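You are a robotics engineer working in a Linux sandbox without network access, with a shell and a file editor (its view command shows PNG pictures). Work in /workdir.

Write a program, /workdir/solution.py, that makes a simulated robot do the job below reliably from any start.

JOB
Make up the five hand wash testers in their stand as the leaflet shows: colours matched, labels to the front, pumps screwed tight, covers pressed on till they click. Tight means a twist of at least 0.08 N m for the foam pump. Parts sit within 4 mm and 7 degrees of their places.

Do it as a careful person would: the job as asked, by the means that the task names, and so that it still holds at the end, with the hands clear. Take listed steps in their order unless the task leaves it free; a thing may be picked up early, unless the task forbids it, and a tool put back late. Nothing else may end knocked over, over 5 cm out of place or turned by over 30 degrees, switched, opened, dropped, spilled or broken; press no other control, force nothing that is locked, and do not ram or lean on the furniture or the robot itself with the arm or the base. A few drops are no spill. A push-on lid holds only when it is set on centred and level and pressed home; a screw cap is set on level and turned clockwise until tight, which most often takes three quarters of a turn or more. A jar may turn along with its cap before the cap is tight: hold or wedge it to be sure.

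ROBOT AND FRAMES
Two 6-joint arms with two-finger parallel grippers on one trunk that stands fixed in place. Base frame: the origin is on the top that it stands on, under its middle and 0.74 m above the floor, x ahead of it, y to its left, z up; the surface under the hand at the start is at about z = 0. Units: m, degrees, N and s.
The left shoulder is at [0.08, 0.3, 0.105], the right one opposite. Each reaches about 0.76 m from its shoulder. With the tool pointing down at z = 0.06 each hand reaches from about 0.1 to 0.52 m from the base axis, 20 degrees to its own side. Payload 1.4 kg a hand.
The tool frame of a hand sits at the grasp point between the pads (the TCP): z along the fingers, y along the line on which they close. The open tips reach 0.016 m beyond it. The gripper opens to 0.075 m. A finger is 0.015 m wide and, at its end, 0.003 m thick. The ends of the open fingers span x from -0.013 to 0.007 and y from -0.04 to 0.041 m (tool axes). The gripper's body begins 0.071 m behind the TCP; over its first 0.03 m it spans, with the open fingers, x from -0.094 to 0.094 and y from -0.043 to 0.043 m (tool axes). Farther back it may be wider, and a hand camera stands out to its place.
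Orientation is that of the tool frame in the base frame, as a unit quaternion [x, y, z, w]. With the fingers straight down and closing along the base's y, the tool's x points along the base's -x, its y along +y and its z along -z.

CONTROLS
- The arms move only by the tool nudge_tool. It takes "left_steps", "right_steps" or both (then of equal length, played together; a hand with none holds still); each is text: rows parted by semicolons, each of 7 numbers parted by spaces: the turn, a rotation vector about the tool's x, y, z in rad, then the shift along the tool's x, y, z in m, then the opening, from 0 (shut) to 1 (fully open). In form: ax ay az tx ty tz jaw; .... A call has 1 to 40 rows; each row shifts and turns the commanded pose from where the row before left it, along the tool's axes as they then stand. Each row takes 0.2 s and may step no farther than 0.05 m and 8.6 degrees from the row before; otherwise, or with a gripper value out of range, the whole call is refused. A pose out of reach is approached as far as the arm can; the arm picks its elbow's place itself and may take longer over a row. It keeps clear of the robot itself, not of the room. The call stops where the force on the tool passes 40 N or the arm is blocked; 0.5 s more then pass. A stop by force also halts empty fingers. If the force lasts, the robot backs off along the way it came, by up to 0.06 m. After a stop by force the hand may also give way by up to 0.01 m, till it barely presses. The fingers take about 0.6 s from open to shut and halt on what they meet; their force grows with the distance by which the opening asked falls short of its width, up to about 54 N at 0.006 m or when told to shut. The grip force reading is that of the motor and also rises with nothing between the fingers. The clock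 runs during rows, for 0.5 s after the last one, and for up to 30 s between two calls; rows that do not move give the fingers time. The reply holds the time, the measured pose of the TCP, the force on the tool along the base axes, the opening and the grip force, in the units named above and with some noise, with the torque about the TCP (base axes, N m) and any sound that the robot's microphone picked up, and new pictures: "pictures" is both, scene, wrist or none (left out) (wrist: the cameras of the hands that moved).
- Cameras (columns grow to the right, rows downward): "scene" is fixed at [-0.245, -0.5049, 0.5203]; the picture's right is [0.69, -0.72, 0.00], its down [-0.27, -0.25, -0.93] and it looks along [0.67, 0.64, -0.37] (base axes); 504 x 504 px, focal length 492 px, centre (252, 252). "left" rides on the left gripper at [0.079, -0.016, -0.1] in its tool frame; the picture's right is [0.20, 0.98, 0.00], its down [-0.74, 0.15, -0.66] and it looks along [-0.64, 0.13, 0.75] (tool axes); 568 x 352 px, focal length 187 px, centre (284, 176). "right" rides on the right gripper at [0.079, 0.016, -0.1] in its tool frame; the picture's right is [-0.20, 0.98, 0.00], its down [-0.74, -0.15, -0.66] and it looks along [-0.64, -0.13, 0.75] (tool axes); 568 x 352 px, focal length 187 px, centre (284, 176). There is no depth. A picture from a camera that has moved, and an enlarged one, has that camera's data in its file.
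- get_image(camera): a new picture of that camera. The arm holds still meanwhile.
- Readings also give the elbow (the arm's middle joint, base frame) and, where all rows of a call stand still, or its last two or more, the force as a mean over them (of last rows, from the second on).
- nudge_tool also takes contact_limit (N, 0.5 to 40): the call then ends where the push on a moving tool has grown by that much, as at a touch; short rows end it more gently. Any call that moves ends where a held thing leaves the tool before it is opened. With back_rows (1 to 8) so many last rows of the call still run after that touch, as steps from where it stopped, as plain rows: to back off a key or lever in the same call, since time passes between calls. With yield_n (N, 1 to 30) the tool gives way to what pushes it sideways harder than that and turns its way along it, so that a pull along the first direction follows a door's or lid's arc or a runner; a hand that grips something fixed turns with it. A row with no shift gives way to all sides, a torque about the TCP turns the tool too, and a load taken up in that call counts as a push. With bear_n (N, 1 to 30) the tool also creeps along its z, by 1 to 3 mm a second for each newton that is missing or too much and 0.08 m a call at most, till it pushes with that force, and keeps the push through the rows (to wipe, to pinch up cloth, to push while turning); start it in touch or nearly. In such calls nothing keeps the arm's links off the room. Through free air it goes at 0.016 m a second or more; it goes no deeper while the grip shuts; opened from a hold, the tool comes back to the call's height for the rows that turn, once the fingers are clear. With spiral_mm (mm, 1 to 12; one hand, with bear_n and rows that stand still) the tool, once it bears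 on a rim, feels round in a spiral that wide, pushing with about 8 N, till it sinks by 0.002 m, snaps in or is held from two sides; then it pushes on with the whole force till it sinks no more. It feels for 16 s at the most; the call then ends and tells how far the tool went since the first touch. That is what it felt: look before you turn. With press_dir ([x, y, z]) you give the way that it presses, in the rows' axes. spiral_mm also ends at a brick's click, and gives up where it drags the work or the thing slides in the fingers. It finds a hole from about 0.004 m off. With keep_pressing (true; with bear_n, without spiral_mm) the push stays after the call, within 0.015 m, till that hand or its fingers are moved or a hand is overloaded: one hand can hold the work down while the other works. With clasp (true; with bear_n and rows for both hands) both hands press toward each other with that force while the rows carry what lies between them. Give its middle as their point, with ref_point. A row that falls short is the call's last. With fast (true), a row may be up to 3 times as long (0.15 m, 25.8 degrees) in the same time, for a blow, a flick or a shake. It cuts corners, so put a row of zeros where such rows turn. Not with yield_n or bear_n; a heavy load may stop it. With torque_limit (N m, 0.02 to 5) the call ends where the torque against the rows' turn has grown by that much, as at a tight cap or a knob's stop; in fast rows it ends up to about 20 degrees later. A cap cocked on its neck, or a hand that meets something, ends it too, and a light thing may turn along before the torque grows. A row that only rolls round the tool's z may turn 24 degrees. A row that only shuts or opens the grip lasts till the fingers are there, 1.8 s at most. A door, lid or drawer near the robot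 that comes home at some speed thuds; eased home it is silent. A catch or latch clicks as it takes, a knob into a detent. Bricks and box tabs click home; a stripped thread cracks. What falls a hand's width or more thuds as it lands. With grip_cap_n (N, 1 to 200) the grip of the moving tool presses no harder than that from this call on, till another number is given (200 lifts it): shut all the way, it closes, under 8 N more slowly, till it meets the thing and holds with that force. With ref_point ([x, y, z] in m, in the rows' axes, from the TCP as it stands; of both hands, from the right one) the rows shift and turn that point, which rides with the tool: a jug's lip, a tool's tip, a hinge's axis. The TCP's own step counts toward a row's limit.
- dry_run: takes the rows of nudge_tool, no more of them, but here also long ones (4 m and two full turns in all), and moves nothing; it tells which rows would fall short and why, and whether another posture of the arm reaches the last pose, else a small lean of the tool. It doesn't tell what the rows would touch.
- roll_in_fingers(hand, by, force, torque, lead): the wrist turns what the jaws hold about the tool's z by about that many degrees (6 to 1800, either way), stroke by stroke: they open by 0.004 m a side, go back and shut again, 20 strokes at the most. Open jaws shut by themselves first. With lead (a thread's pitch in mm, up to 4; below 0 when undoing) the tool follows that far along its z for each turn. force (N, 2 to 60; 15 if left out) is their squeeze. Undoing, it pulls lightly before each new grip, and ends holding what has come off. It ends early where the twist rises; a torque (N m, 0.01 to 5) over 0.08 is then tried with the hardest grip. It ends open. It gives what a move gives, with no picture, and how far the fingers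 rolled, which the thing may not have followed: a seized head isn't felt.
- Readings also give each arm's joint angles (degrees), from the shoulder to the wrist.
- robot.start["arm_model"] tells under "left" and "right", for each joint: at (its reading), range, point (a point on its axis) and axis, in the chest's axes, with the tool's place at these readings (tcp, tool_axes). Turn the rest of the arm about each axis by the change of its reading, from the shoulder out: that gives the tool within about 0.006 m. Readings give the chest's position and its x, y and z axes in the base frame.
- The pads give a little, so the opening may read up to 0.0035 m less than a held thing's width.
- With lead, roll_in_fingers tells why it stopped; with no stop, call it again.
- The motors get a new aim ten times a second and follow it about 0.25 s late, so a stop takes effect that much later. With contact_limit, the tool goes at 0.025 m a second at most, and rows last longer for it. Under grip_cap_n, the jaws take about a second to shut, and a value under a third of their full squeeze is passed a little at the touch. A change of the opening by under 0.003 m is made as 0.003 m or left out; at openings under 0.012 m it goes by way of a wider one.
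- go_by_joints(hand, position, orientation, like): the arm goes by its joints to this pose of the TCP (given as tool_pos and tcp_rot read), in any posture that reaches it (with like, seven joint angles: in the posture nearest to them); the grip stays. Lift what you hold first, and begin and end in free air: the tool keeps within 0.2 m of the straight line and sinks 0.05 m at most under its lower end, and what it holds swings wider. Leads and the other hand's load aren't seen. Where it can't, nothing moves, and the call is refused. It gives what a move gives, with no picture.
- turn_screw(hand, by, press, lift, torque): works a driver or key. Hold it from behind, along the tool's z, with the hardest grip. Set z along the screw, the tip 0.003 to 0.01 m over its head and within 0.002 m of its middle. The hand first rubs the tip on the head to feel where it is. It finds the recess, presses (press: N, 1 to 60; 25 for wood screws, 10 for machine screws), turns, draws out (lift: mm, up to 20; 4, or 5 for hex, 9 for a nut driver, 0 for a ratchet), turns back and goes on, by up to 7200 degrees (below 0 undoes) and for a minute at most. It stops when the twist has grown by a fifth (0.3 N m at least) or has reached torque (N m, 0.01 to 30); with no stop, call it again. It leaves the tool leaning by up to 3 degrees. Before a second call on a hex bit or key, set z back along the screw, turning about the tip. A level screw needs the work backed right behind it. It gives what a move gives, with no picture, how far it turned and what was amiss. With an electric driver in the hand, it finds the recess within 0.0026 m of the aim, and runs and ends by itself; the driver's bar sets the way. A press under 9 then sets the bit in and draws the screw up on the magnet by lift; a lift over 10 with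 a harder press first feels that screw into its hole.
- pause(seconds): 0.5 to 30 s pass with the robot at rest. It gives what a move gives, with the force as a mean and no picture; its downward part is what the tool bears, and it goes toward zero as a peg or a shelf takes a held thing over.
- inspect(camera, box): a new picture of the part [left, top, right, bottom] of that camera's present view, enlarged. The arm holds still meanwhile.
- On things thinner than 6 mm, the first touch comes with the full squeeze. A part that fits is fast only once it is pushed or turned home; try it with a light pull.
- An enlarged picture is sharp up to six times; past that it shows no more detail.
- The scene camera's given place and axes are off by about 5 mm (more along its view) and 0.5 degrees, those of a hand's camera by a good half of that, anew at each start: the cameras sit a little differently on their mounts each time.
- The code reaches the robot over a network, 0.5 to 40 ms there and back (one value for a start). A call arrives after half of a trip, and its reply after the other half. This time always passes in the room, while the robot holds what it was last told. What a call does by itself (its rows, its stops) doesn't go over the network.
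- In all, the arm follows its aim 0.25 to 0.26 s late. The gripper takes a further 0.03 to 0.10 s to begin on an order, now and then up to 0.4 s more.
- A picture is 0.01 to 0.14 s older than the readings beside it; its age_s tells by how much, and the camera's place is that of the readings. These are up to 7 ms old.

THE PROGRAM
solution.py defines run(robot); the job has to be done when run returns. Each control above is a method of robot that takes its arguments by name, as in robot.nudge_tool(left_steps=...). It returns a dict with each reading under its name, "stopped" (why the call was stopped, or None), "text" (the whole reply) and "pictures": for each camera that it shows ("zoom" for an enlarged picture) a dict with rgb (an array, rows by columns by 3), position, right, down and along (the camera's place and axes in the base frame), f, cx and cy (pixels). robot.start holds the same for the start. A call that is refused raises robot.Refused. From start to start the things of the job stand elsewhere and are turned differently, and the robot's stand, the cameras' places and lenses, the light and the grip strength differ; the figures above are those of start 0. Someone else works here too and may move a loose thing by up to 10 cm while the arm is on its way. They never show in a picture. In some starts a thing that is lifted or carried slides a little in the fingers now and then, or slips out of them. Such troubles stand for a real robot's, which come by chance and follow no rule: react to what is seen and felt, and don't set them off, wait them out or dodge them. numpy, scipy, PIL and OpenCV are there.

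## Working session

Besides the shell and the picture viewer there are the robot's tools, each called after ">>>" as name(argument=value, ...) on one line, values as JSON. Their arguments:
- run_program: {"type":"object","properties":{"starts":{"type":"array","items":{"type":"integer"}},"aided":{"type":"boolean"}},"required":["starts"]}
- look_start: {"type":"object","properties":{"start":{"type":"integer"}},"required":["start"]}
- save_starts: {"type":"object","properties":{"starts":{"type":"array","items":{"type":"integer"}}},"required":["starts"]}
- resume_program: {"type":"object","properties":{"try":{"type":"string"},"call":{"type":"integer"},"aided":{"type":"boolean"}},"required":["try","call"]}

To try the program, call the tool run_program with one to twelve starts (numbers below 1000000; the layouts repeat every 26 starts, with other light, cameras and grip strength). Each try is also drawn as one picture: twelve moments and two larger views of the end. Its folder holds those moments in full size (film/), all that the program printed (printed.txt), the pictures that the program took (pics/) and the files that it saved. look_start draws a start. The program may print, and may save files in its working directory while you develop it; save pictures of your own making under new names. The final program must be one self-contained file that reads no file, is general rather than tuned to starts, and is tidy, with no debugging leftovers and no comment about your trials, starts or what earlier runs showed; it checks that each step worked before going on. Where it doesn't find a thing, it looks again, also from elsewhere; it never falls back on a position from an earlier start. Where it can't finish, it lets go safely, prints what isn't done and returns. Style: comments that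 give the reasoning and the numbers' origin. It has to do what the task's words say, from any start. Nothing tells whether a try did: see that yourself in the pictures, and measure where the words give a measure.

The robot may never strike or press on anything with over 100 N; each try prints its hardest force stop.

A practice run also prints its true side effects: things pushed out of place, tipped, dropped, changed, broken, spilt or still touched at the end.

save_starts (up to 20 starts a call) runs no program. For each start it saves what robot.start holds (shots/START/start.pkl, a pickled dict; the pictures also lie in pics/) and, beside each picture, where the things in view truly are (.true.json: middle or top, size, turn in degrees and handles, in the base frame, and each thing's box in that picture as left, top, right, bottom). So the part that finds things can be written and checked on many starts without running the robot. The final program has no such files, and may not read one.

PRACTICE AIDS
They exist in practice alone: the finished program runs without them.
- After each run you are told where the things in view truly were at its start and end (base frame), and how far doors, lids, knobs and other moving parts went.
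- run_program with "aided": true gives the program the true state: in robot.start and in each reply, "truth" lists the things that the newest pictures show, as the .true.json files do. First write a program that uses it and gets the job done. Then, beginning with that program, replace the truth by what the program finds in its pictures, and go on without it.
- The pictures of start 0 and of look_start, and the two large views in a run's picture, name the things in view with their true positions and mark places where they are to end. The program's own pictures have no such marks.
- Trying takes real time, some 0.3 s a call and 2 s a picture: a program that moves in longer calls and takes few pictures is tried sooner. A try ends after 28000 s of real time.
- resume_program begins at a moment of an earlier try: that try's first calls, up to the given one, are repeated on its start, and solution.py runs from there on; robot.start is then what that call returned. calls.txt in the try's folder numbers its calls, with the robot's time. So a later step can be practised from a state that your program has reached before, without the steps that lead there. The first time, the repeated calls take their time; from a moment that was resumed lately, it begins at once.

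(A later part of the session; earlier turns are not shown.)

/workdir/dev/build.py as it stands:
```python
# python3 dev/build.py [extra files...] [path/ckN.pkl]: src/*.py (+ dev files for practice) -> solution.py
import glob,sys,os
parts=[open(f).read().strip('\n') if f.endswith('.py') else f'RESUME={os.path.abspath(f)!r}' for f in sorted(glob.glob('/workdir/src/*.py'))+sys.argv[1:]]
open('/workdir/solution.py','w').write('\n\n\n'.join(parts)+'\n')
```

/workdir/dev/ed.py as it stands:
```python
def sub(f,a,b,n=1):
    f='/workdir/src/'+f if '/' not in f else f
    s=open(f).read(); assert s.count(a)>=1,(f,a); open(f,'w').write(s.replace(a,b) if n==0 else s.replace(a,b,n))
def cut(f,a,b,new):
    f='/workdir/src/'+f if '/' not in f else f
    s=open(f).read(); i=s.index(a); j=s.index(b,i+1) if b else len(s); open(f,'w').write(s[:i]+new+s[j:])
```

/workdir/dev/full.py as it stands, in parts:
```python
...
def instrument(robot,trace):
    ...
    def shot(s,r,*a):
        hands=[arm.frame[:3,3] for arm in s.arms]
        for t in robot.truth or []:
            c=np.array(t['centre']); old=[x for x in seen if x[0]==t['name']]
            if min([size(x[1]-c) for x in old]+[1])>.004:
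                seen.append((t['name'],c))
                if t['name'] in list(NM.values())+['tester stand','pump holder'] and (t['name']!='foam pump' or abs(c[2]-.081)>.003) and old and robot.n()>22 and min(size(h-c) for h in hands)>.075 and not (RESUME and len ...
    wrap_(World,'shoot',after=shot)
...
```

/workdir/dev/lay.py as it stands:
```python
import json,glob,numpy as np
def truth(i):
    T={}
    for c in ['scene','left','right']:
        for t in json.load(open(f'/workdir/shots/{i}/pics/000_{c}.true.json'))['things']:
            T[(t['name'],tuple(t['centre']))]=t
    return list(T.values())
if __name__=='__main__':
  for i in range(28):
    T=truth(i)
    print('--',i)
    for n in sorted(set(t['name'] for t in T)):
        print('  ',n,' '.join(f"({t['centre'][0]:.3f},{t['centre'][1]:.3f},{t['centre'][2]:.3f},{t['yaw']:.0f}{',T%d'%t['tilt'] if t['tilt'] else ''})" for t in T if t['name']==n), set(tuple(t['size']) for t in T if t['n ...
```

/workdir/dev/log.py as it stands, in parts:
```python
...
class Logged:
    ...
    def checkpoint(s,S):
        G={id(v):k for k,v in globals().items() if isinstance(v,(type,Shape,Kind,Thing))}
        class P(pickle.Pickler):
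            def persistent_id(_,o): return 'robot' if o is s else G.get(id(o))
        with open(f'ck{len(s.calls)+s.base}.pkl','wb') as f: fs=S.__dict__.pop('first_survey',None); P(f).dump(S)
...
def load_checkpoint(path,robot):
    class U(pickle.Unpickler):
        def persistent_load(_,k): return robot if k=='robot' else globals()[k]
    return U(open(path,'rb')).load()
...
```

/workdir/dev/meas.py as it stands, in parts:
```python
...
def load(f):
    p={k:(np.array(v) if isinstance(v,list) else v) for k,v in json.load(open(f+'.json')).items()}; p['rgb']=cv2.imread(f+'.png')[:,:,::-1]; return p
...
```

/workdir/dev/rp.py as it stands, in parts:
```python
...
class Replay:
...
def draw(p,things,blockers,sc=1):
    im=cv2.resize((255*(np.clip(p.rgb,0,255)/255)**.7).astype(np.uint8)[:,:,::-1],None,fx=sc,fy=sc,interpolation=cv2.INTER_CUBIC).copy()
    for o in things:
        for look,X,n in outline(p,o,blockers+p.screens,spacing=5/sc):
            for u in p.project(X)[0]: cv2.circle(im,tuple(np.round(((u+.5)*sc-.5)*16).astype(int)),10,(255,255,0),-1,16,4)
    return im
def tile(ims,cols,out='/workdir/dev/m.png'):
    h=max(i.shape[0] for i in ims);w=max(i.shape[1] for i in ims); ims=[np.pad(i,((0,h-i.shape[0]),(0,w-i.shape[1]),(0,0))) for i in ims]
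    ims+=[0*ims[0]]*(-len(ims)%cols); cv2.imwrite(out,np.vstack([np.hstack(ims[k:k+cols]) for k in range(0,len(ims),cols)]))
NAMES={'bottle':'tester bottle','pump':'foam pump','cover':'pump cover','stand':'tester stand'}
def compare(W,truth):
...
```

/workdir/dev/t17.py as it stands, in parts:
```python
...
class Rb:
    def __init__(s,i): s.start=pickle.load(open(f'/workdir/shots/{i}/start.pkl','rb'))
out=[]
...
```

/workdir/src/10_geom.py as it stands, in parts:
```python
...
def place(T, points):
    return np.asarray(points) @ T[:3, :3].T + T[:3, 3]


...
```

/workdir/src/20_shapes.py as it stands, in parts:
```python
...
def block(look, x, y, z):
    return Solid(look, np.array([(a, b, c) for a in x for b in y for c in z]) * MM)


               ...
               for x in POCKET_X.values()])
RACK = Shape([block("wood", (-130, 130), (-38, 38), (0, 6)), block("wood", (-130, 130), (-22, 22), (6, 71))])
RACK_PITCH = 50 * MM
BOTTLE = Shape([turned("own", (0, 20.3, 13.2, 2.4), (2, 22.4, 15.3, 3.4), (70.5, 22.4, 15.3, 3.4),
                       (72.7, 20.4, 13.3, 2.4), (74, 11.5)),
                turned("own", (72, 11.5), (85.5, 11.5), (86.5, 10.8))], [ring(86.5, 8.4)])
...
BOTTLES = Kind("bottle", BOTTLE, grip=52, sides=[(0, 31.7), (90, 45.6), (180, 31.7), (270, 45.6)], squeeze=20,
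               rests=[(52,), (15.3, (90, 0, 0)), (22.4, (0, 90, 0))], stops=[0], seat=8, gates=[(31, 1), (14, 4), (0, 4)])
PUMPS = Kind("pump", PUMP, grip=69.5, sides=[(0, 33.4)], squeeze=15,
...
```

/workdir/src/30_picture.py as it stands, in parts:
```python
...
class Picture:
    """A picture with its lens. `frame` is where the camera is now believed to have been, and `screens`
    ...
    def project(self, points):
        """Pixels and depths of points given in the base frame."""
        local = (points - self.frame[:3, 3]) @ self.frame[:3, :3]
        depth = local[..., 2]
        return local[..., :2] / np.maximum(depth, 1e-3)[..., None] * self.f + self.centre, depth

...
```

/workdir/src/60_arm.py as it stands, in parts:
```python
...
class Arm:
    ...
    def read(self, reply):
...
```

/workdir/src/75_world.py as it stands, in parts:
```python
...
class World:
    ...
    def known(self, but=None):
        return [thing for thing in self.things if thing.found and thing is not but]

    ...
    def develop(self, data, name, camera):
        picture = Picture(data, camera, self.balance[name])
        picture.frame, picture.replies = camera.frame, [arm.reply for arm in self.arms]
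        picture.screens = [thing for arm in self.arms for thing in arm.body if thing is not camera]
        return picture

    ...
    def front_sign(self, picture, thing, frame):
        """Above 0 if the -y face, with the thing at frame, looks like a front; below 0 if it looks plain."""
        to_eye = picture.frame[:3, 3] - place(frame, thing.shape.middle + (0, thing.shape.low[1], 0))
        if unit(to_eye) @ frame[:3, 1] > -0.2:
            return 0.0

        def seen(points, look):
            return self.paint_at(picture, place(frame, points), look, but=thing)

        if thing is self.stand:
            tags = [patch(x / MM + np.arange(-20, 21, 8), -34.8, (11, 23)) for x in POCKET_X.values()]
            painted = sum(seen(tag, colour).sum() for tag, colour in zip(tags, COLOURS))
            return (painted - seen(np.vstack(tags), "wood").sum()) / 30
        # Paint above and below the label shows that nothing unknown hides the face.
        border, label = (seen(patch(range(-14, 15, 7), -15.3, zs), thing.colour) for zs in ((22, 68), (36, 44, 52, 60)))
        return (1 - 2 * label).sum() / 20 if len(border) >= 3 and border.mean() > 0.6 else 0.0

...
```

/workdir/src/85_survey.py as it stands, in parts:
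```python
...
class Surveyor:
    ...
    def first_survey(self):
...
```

```bash
cd /workdir && python3 - <<'E'
import sys; sys.path.insert(0,'/workdir/dev')
from ed import *
sub('20_shapes.py','''(0, 20.3, 13.2, 2.4), (2, 22.4, 15.3, 3.4), (70.5, 22.4, 15.3, 3.4),
                       (72.7, 20.4, 13.3, 2.4), (74, 11.5))''','''(0, 20.7, 13.6, 2.6), (2, 22.8, 15.7, 3.6), (70.5, 22.8, 15.7, 3.6),
                       (72.7, 20.8, 13.7, 2.6), (74, 11.5))''')
sub('20_shapes.py','(15.3, (90, 0, 0)), (22.4, (0, 90, 0))','(16, (90, 0, 0)), (23, (0, 90, 0))')
sub('75_world.py','-15.3, zs','-15.7, zs')
E
grep -n "yellow pump" runs/025_start4/trace.txt | cut -c1-190 | tail -14; sed -n 126,140p runs/025_start1/trace.txt | cut -c1-190
cat > dev/crop.py <<'E'
# python3 dev/crop.py part RUN:ck:call,call ... crops round a part in logged pictures, with the belief of that checkpoint
exec(open('/workdir/dev/rp.py').read()); exec(open('/workdir/dev/log.py').read())
ims=[]
for a in sys.argv[2:]:
    d,ck,ks=a.split(':'); d='runs/'+d; R=Replay(d); J=load_checkpoint(f'{d}/ck{ck}.pkl',R); W=J.world; t=[p for p in W.things if p.name==sys.argv[1]][0]
    for k in map(int,ks.split(',')):
        for n,kw,r in R.calls[max(0,k-R.__dict__.get('base',0)-60):k]:
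            if not isinstance(r,str) and 'left_width' in r: [x.read(r) for x in W.arms]
        n,kw,r=R.calls[k-1]; D=dict(list(r['pictures'].values())[0]); D['rgb']=cv2.imdecode(D['rgb'],1); cam=W.camera if kw['camera']=='scene' else [x.lens for x in W.arms if x.side==kw['camera']][0]
        p=W.develop(D,kw['camera'],cam); px,dep=p.project(place(t.frame,t.shape.middle)[None]); x,y=px[0]; r=.11*p.f/dep[0]*2; M=np.float32([[200/r,0,200-2*x*200/r],[0,200/r,200-2*y*200/r]])
        ims.append(cv2.warpAffine(draw(p,W.known(),W.known(),2),M,(400,400),flags=cv2.INTER_CUBIC))
tile(ims,4)
E
python3 - <<'E'
import pickle
for s,a,b in ((1,542,560),(4,850,870)):
    c=pickle.load(open(f'/workdir/runs/025_start{s}/log.pkl','rb'))[1]
    print(s,[(k,c[k-1][1]['camera'][0]) for k in range(a,b) if 'camera' in c[k-1][1]])
c=pickle.load(open(f'/workdir/runs/025_start2/log.pkl','rb'))[1];print([(k,c[k-1][1]['camera'][0]) for k in range(1,23) if 'camera' in c[k-1][1]])
E
```

```text
164: 1130s c800 SCREW yellow pump
166: 1141s c809 !! measure the yellow pump is not in its place
168: 1221s c839 LOOKED ROUND from 812 ['yellow pump'] [] [('yellow pump', True, [512.5, -526.6, 27.1], 99, 'true-est [-33.8, 268.7, 2.6] z0.022 yaw53.0 tilt106')]
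169: 1221s c839 TAKE yellow pump right cost 42.1 tilt 39 lean 99 facing 0.0 [512.5, -526.6, 27.1] true-est [-33.8, 268.7, 2.6] z0.022 yaw53.0 tilt106
170: 1230s c841   MOVED yellow pump True -114.2 130.0 12.4 / -4.2 -12.3 127.6 [32.  0.] true-est [108.8, 222.2, -0.8] z0.022 yaw53.0 tilt106
171: 1230s c841 !! take the yellow pump is not as it was
172: 1230s c841 TAKE yellow pump right cost 41.5 tilt 21 lean 109 facing 0.0 [398.4, -396.5, 39.5] true-est [108.8, 222.2, -0.8] z0.022 yaw53.0 tilt106
173: 1235s c843   MOVED yellow pump False 0.0 0.0 0.0 / 0.0 0.0 0.0 [33.  0.] true-est [108.8, 222.2, -0.8] z0.022 yaw53.0 tilt106
174: 1235s c843 !! take the yellow pump is not as it was
175: 1278s c861 LOOKED ROUND from 843 ['yellow pump'] [] [('yellow pump', True, [431.8, -199.6, 53.7], 121, 'true-est [-1.5, -0.1, -5.5] z0.022 yaw53.0 tilt106')]
176: 1278s c861 TAKE yellow pump right cost 30.6 tilt 9 lean 121 facing 0.0 [431.8, -199.6, 53.7] true-est [-1.5, -0.1, -5.5] z0.022 yaw53.0 tilt106
180: 1310s c881 TAKE yellow pump right cost 10.1 tilt 15 lean 125 facing 0.0 [188.9, -302.3, 58.9] true-est [2.5, 8.6, -7.9] z0.022 yaw147.0 tilt106
181: 1313s c883   MOVED yellow pump True 5.0 -5.6 -21.1 / 17.6 0.8 4.5 [29. 15.] true-est [2.2, 4.6, -0.2] z0.022 yaw147.0 tilt106
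182: 1313s c883 !! take the yellow pump is not as it was
  857s c549 TAKE yellow pump right cost 50.6 tilt 48 lean 108 facing 0.0 [555.7, -234.3, 38.0] true-est [-1.6, -3.2, -0.1] z0.022 yaw-121.0 tilt106
  860s c551   MOVED yellow pump True -113.8 -146.8 -19.6 / 9.8 16.8 -110.8 [36. 12.] true-est [75.8, 70.6, 5.3] z0.022 yaw-121.0 tilt106
  860s c551 !! take the yellow pump is not as it was
  860s c551 TAKE yellow pump right cost 30.0 tilt 21 lean 91 facing 0.0 [441.9, -382.1, 17.7] true-est [75.8, 70.6, 5.3] z0.022 yaw-121.0 tilt106
  866s c553   MOVED yellow pump True 109.0 143.8 18.0 / -7.6 -15.9 112.1 [31.  0.] true-est [3.7, 1.2, 0.4] z0.022 yaw-121.0 tilt106
  866s c553 !! take the yellow pump is not as it was
  866s c553 TAKE yellow pump right cost 35.6 tilt 36 lean 106 facing 0.0 [550.9, -238.3, 35.6] true-est [3.7, 1.2, 0.4] z0.022 yaw-121.0 tilt106
  886s c567   TRUE NEW figure four tile [415.0, -327.0, 32.0] -91.0 4
  886s c568   held 32.2 share 0.59 -4.2 -0.3 -2.9 / 0.7 -1.1 0.2 true-est [3.2, -1.0, 1.6] z0.021 yaw-154.0 tilt103
  886s c568   to ('stopover', [188.0, -137.6, 28.6], 100) tilt 29
  904s c581 TAKE yellow pump right cost 5.0 tilt 37 lean 107 facing 0.0 [180.8, -140.0, 37.4] true-est [1.5, -3.5, -0.3] z0.022 yaw-120.0 tilt106
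  921s c594 !! follow a pose is out of the right arm's reach
  921s c594 TAKE yellow pump right cost 5.0 tilt 36 lean 106 facing 0.0 [180.3, -140.7, 36.4] true-est [1.5, -2.6, -0.0] z0.022 yaw-120.0 tilt106
  921s c594 !! take the right arm has no clear way
  921s c594 TAKE yellow pump right cost 5.0 tilt 36 lean 106 facing 0.0 [180.3, -140.7, 36.4] true-est [1.5, -2.6, -0.0] z0.022 yaw-120.0 tilt106
1 [(545, 'r'), (547, 'r'), (551, 'r'), (553, 'r'), (555, 'r'), (557, 'r'), (559, 'r')]
4 [(850, 'r'), (852, 'r'), (854, 'r'), (856, 'r'), (857, 'r'), (859, 'r'), (861, 'r'), (863, 'r'), (865, 'r'), (867, 'r')]
[(6, 'l'), (8, 'l'), (10, 'l'), (12, 'l'), (15, 'r'), (17, 'r'), (19, 'r'), (21, 'r'), (22, 's')]
```

```bash
cd /workdir && python3 dev/crop.py "yellow pump" 025_start1:553:545,555,557,559 025_start4:861:863,865,867 025_start4:883:883 025_start2:22:15,17,22 025_start15:22:15
```

```text
(no output)
```

View /workdir/dev/m.png

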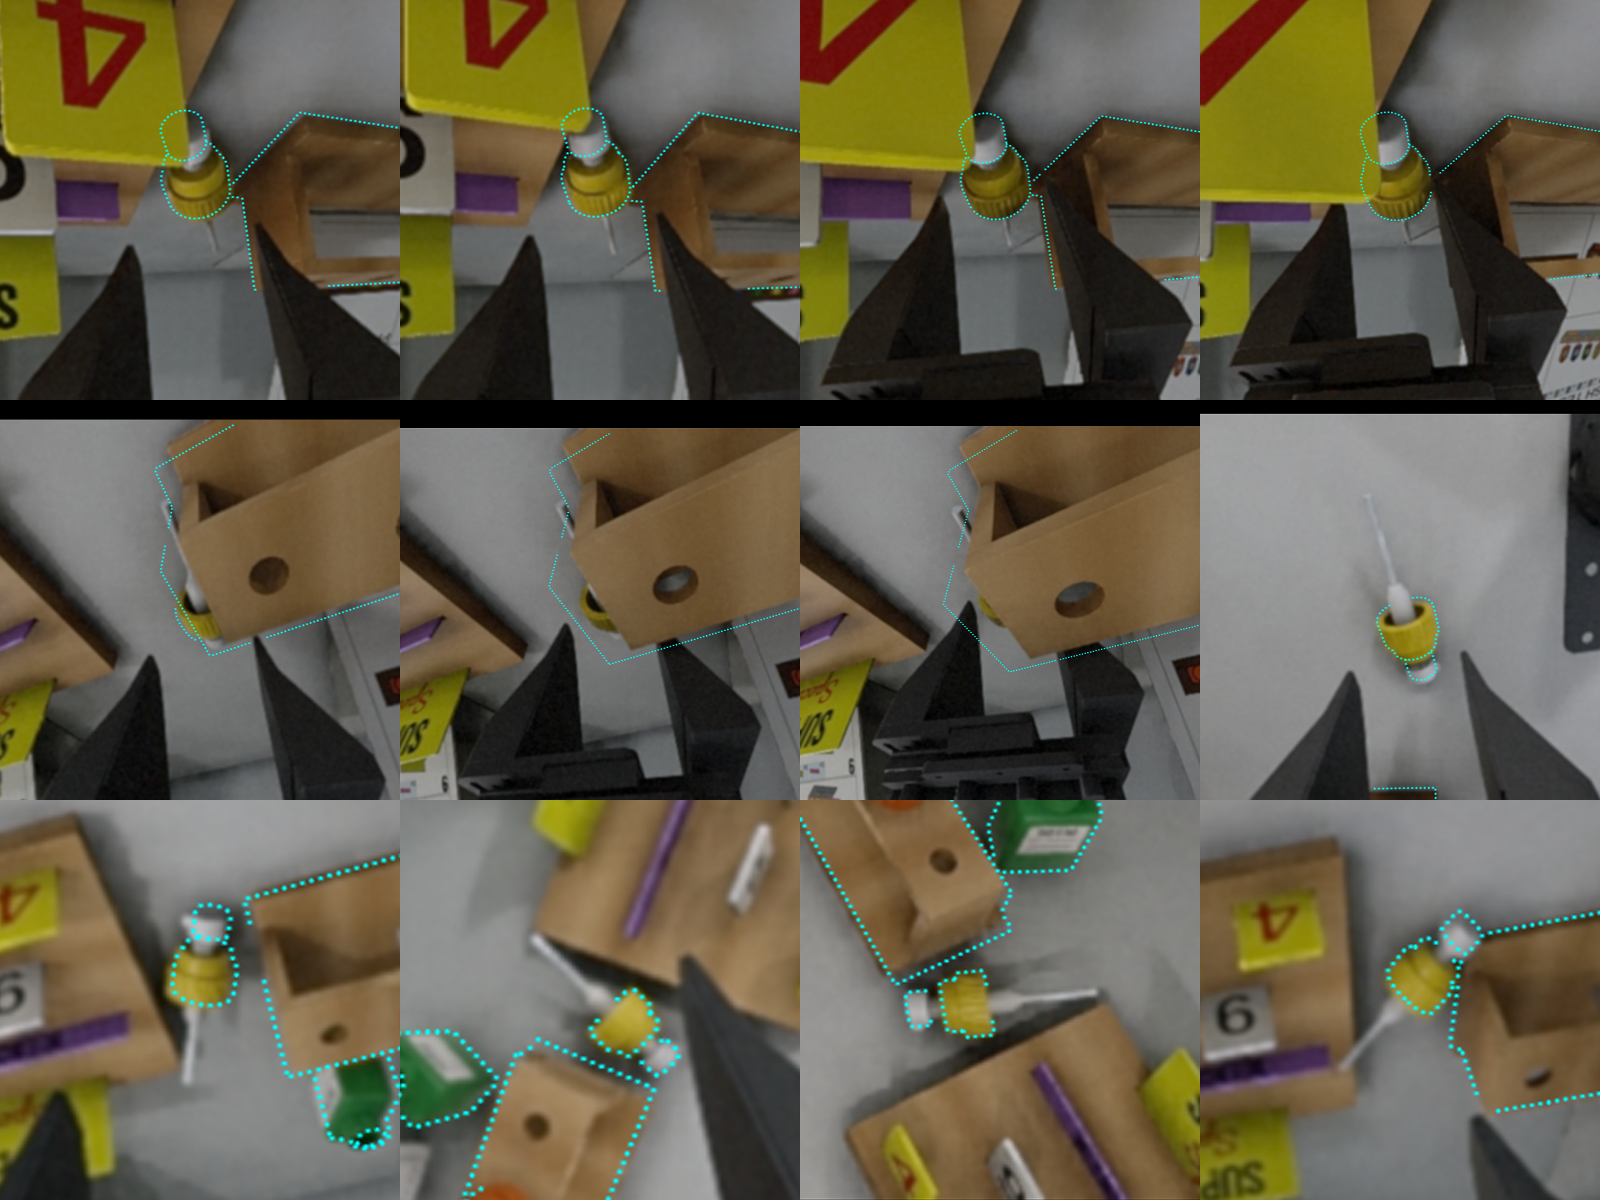

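```bash
cd /workdir && cat > dev/t24.py <<'E'
exec(open('/workdir/dev/rp.py').read())
from lay import truth
import json
ims=[]
print({t['name']:t['size'] for t in truth(15)+truth(2) if 'pump' not in t['name'] and 'tester' not in t['name']})
for i in range(26):
    T=truth(i); L=[t for t in T if t['name']=='foam pump' and t['tilt']>20]; rk=[t for t in T if t['name']=='pump holder']; ups=[t['centre'] for t in T if t['name']=='foam pump' and t['tilt']<20]
    tr=[t for t in T if 'tray' in t['name'] or 'board' in t['name']]
    print(i,len(ups),[(t['centre'],t['yaw'],t['tilt']) for t in L],'rack',rk and rk[0]['centre'][:2],[t['centre'][:2] for t in T if 'four' in t['name']]) if len(ups)<5 else 0
    if L:
        st=pickle.load(open(f'shots/{i}/start.pkl','rb')); p=Picture(st['pictures']['right'],None,1); px,dep=p.project(np.array([L[0]['centre']])); x,y=px[0]; r=.12*p.f/dep[0]; M=np.float32([[130/r,0,130-x*130/r],[0,130/r,130-y*130/r]])
        im=cv2.warpAffine(draw(p,[],[]),M,(260,260),flags=cv2.INTER_CUBIC); cv2.putText(im,str(i),(5,20),0,.7,(255,255,0),2); ims.append(im)
tile(ims,6)
E
python3 dev/t24.py
```

```text
{}
1 4 [([0.512, -0.261, 0.022], -121.0, 106)] rack [] []
2 4 [([0.406, -0.272, 0.022], -173.0, 106)] rack [] []
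4 4 [([0.473, -0.208, 0.022], 53.0, 106)] rack [] []
5 4 [([0.407, -0.169, 0.022], -126.0, 106)] rack [] []
6 4 [([0.382, -0.286, 0.022], -133.0, 106)] rack [] []
8 4 [([0.496, -0.268, 0.017], -122.0, 92)] rack [] []
9 4 [([0.363, -0.254, 0.022], 138.0, 106)] rack [] []
11 4 [([0.451, -0.209, 0.022], 134.0, 106)] rack [] []
13 4 [([0.511, 0.083, 0.022], 62.0, 106)] rack [] []
14 4 [([0.365, -0.256, 0.022], 34.0, 106)] rack [] []
15 4 [([0.383, -0.178, 0.018], -155.0, 93)] rack [] []
19 4 [([0.445, -0.277, 0.02], -87.0, 100)] rack [] []
20 4 [([0.473, -0.257, 0.022], -152.0, 106)] rack [] []
24 4 [([0.458, -0.225, 0.022], 143.0, 106)] rack [] []
```

View /workdir/dev/m.png

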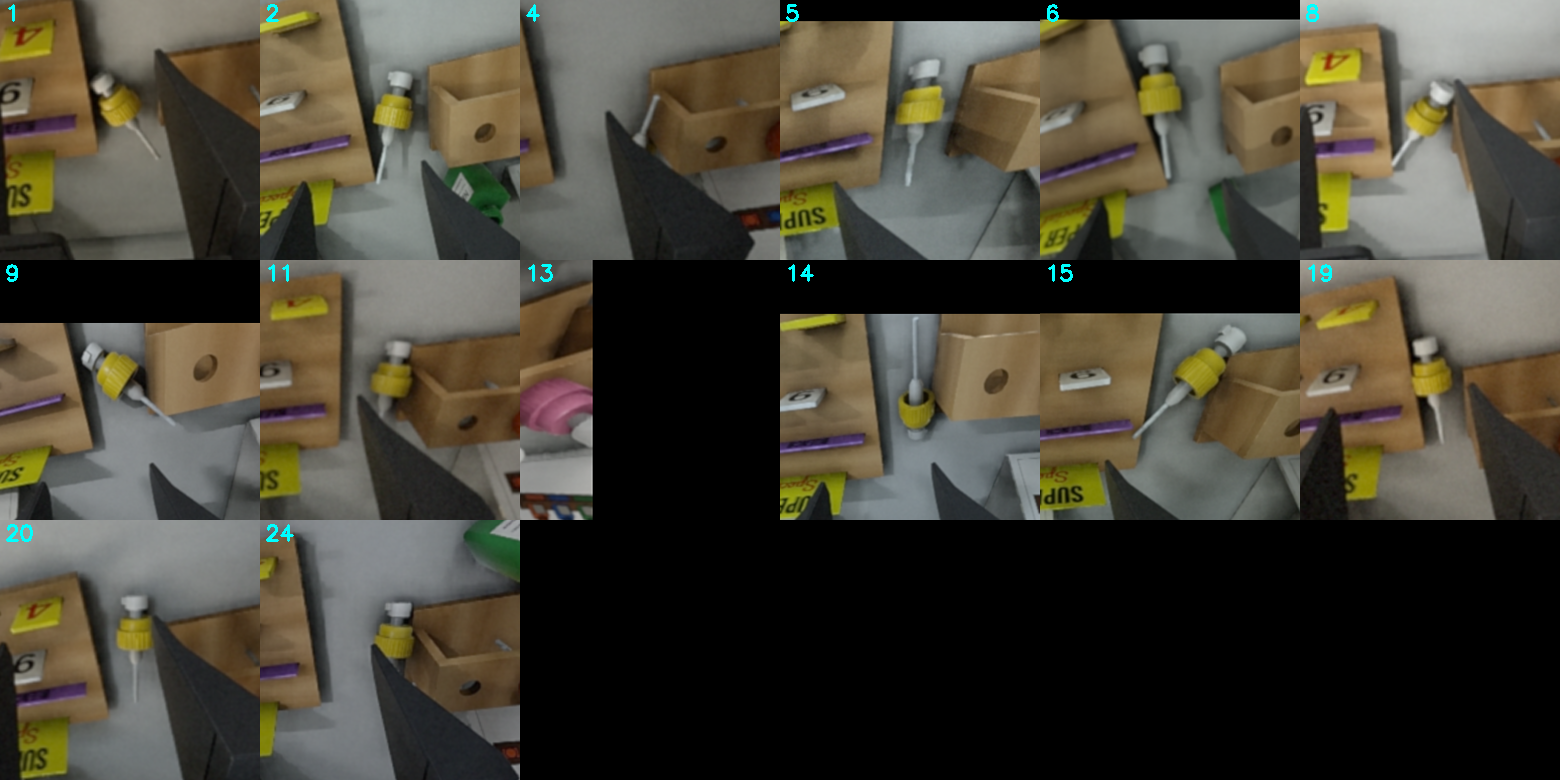

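```bash
cd /workdir && python3 - <<'E'
import pickle,numpy as np
for s in (15,1,2,4):
    c=pickle.load(open(f'/workdir/runs/025_start{s}/log.pkl','rb'))[1]; D={}
    for n,kw,r in c:
        if not isinstance(r,str):
            for t in r.get('truth') or []: D.setdefault(t['name'],t)
    rk=np.array(D['pump holder']['centre'])*(1,1,0) if 'pump holder' in D else 0
    print(s,rk,[(n[:14],np.round((t['centre']-rk)*1e3).astype(int).tolist(),np.round(np.multiply(t['size'],1e3)).astype(int).tolist() if s==15 else '',t['yaw']) for n,t in D.items() if n not in('foam pump','pump cover','tester bottle','tester stand')])
print({k:v for k,v in D['pump holder'].items()})
E
cat > dev/sv.py <<'E'
def MAIN(J):
    J.first_survey(); J.world.robot.checkpoint(J)
E
python3 dev/build.py dev/log.py dev/full.py dev/sv.py
```

```text
15 [ 0.405 -0.015  0.   ] [('figure nine ti', [-97, -276, 32], [36, 4, 52], -91.0), ('figure seven t', [-98, -332, 32], [36, 4, 52], -91.0), ('figure four ti', [-95, -220, 32], [36, 4, 52], -91.0), ('figure five ti', [-99, -388, 32], [36, 4, 52], -91.0), ('tester leaflet', [167, 183, 133], [420, 193, 265], -91.0), ('pump holder', [0, 0, 36], [80, 250, 72], -1.0), ('figure one til', [-51, -305, 32], [36, 4, 52], -91.0)]
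1 [ 0.5   -0.105  0.   ] [('tester leaflet', [158, 166, 133], '', -89.0), ('figure four ti', [-90, -223, 32], '', -90.0), ('pump holder', [0, 0, 36], '', 0.0), ('figure nine ti', [-90, -279, 32], '', -90.0)]
2 [ 0.4   -0.105  0.   ] [('pump holder', [0, 0, 36], '', 0.0), ('name card', [2, -265, 21], '', -90.0), ('tester leaflet', [174, 171, 133], '', -90.0), ('figure four ti', [-90, -223, 32], '', -90.0), ('figure nine ti', [-44, -251, 32], '', -90.0)]
4 [ 0.452 -0.07   0.   ] [('pump holder', [0, 0, 36], '', 0.0), ('figure four ti', [-92, -258, 32], '', -90.0), ('tester leaflet', [172, 140, 133], '', -90.0), ('figure nine ti', [-92, -314, 32], '', -90.0)]
{'name': 'pump holder', 'centre': [0.452, -0.07, 0.036], 'size': [0.08, 0.25, 0.072], 'yaw': 0.0, 'tilt': 0, 'foot_top_z': [0.0, 0.072]}
```

```bash
cd /workdir && python3 - <<'E'
import sys; sys.path.insert(0,'/workdir/dev')
from ed import *
sub('20_shapes.py','''block("wood", (-130, 130), (-38, 38), (0, 6)), block("wood", (-130, 130), (-22, 22), (6, 71))''','''block("wood", (-125, 125), (-40, 40), (0, 6)), block("wood", (-125, 125), (-22, 22), (6, 72))''')
E
python3 dev/build.py dev/log.py dev/full.py dev/sv.py
```

```text
(no output)
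```

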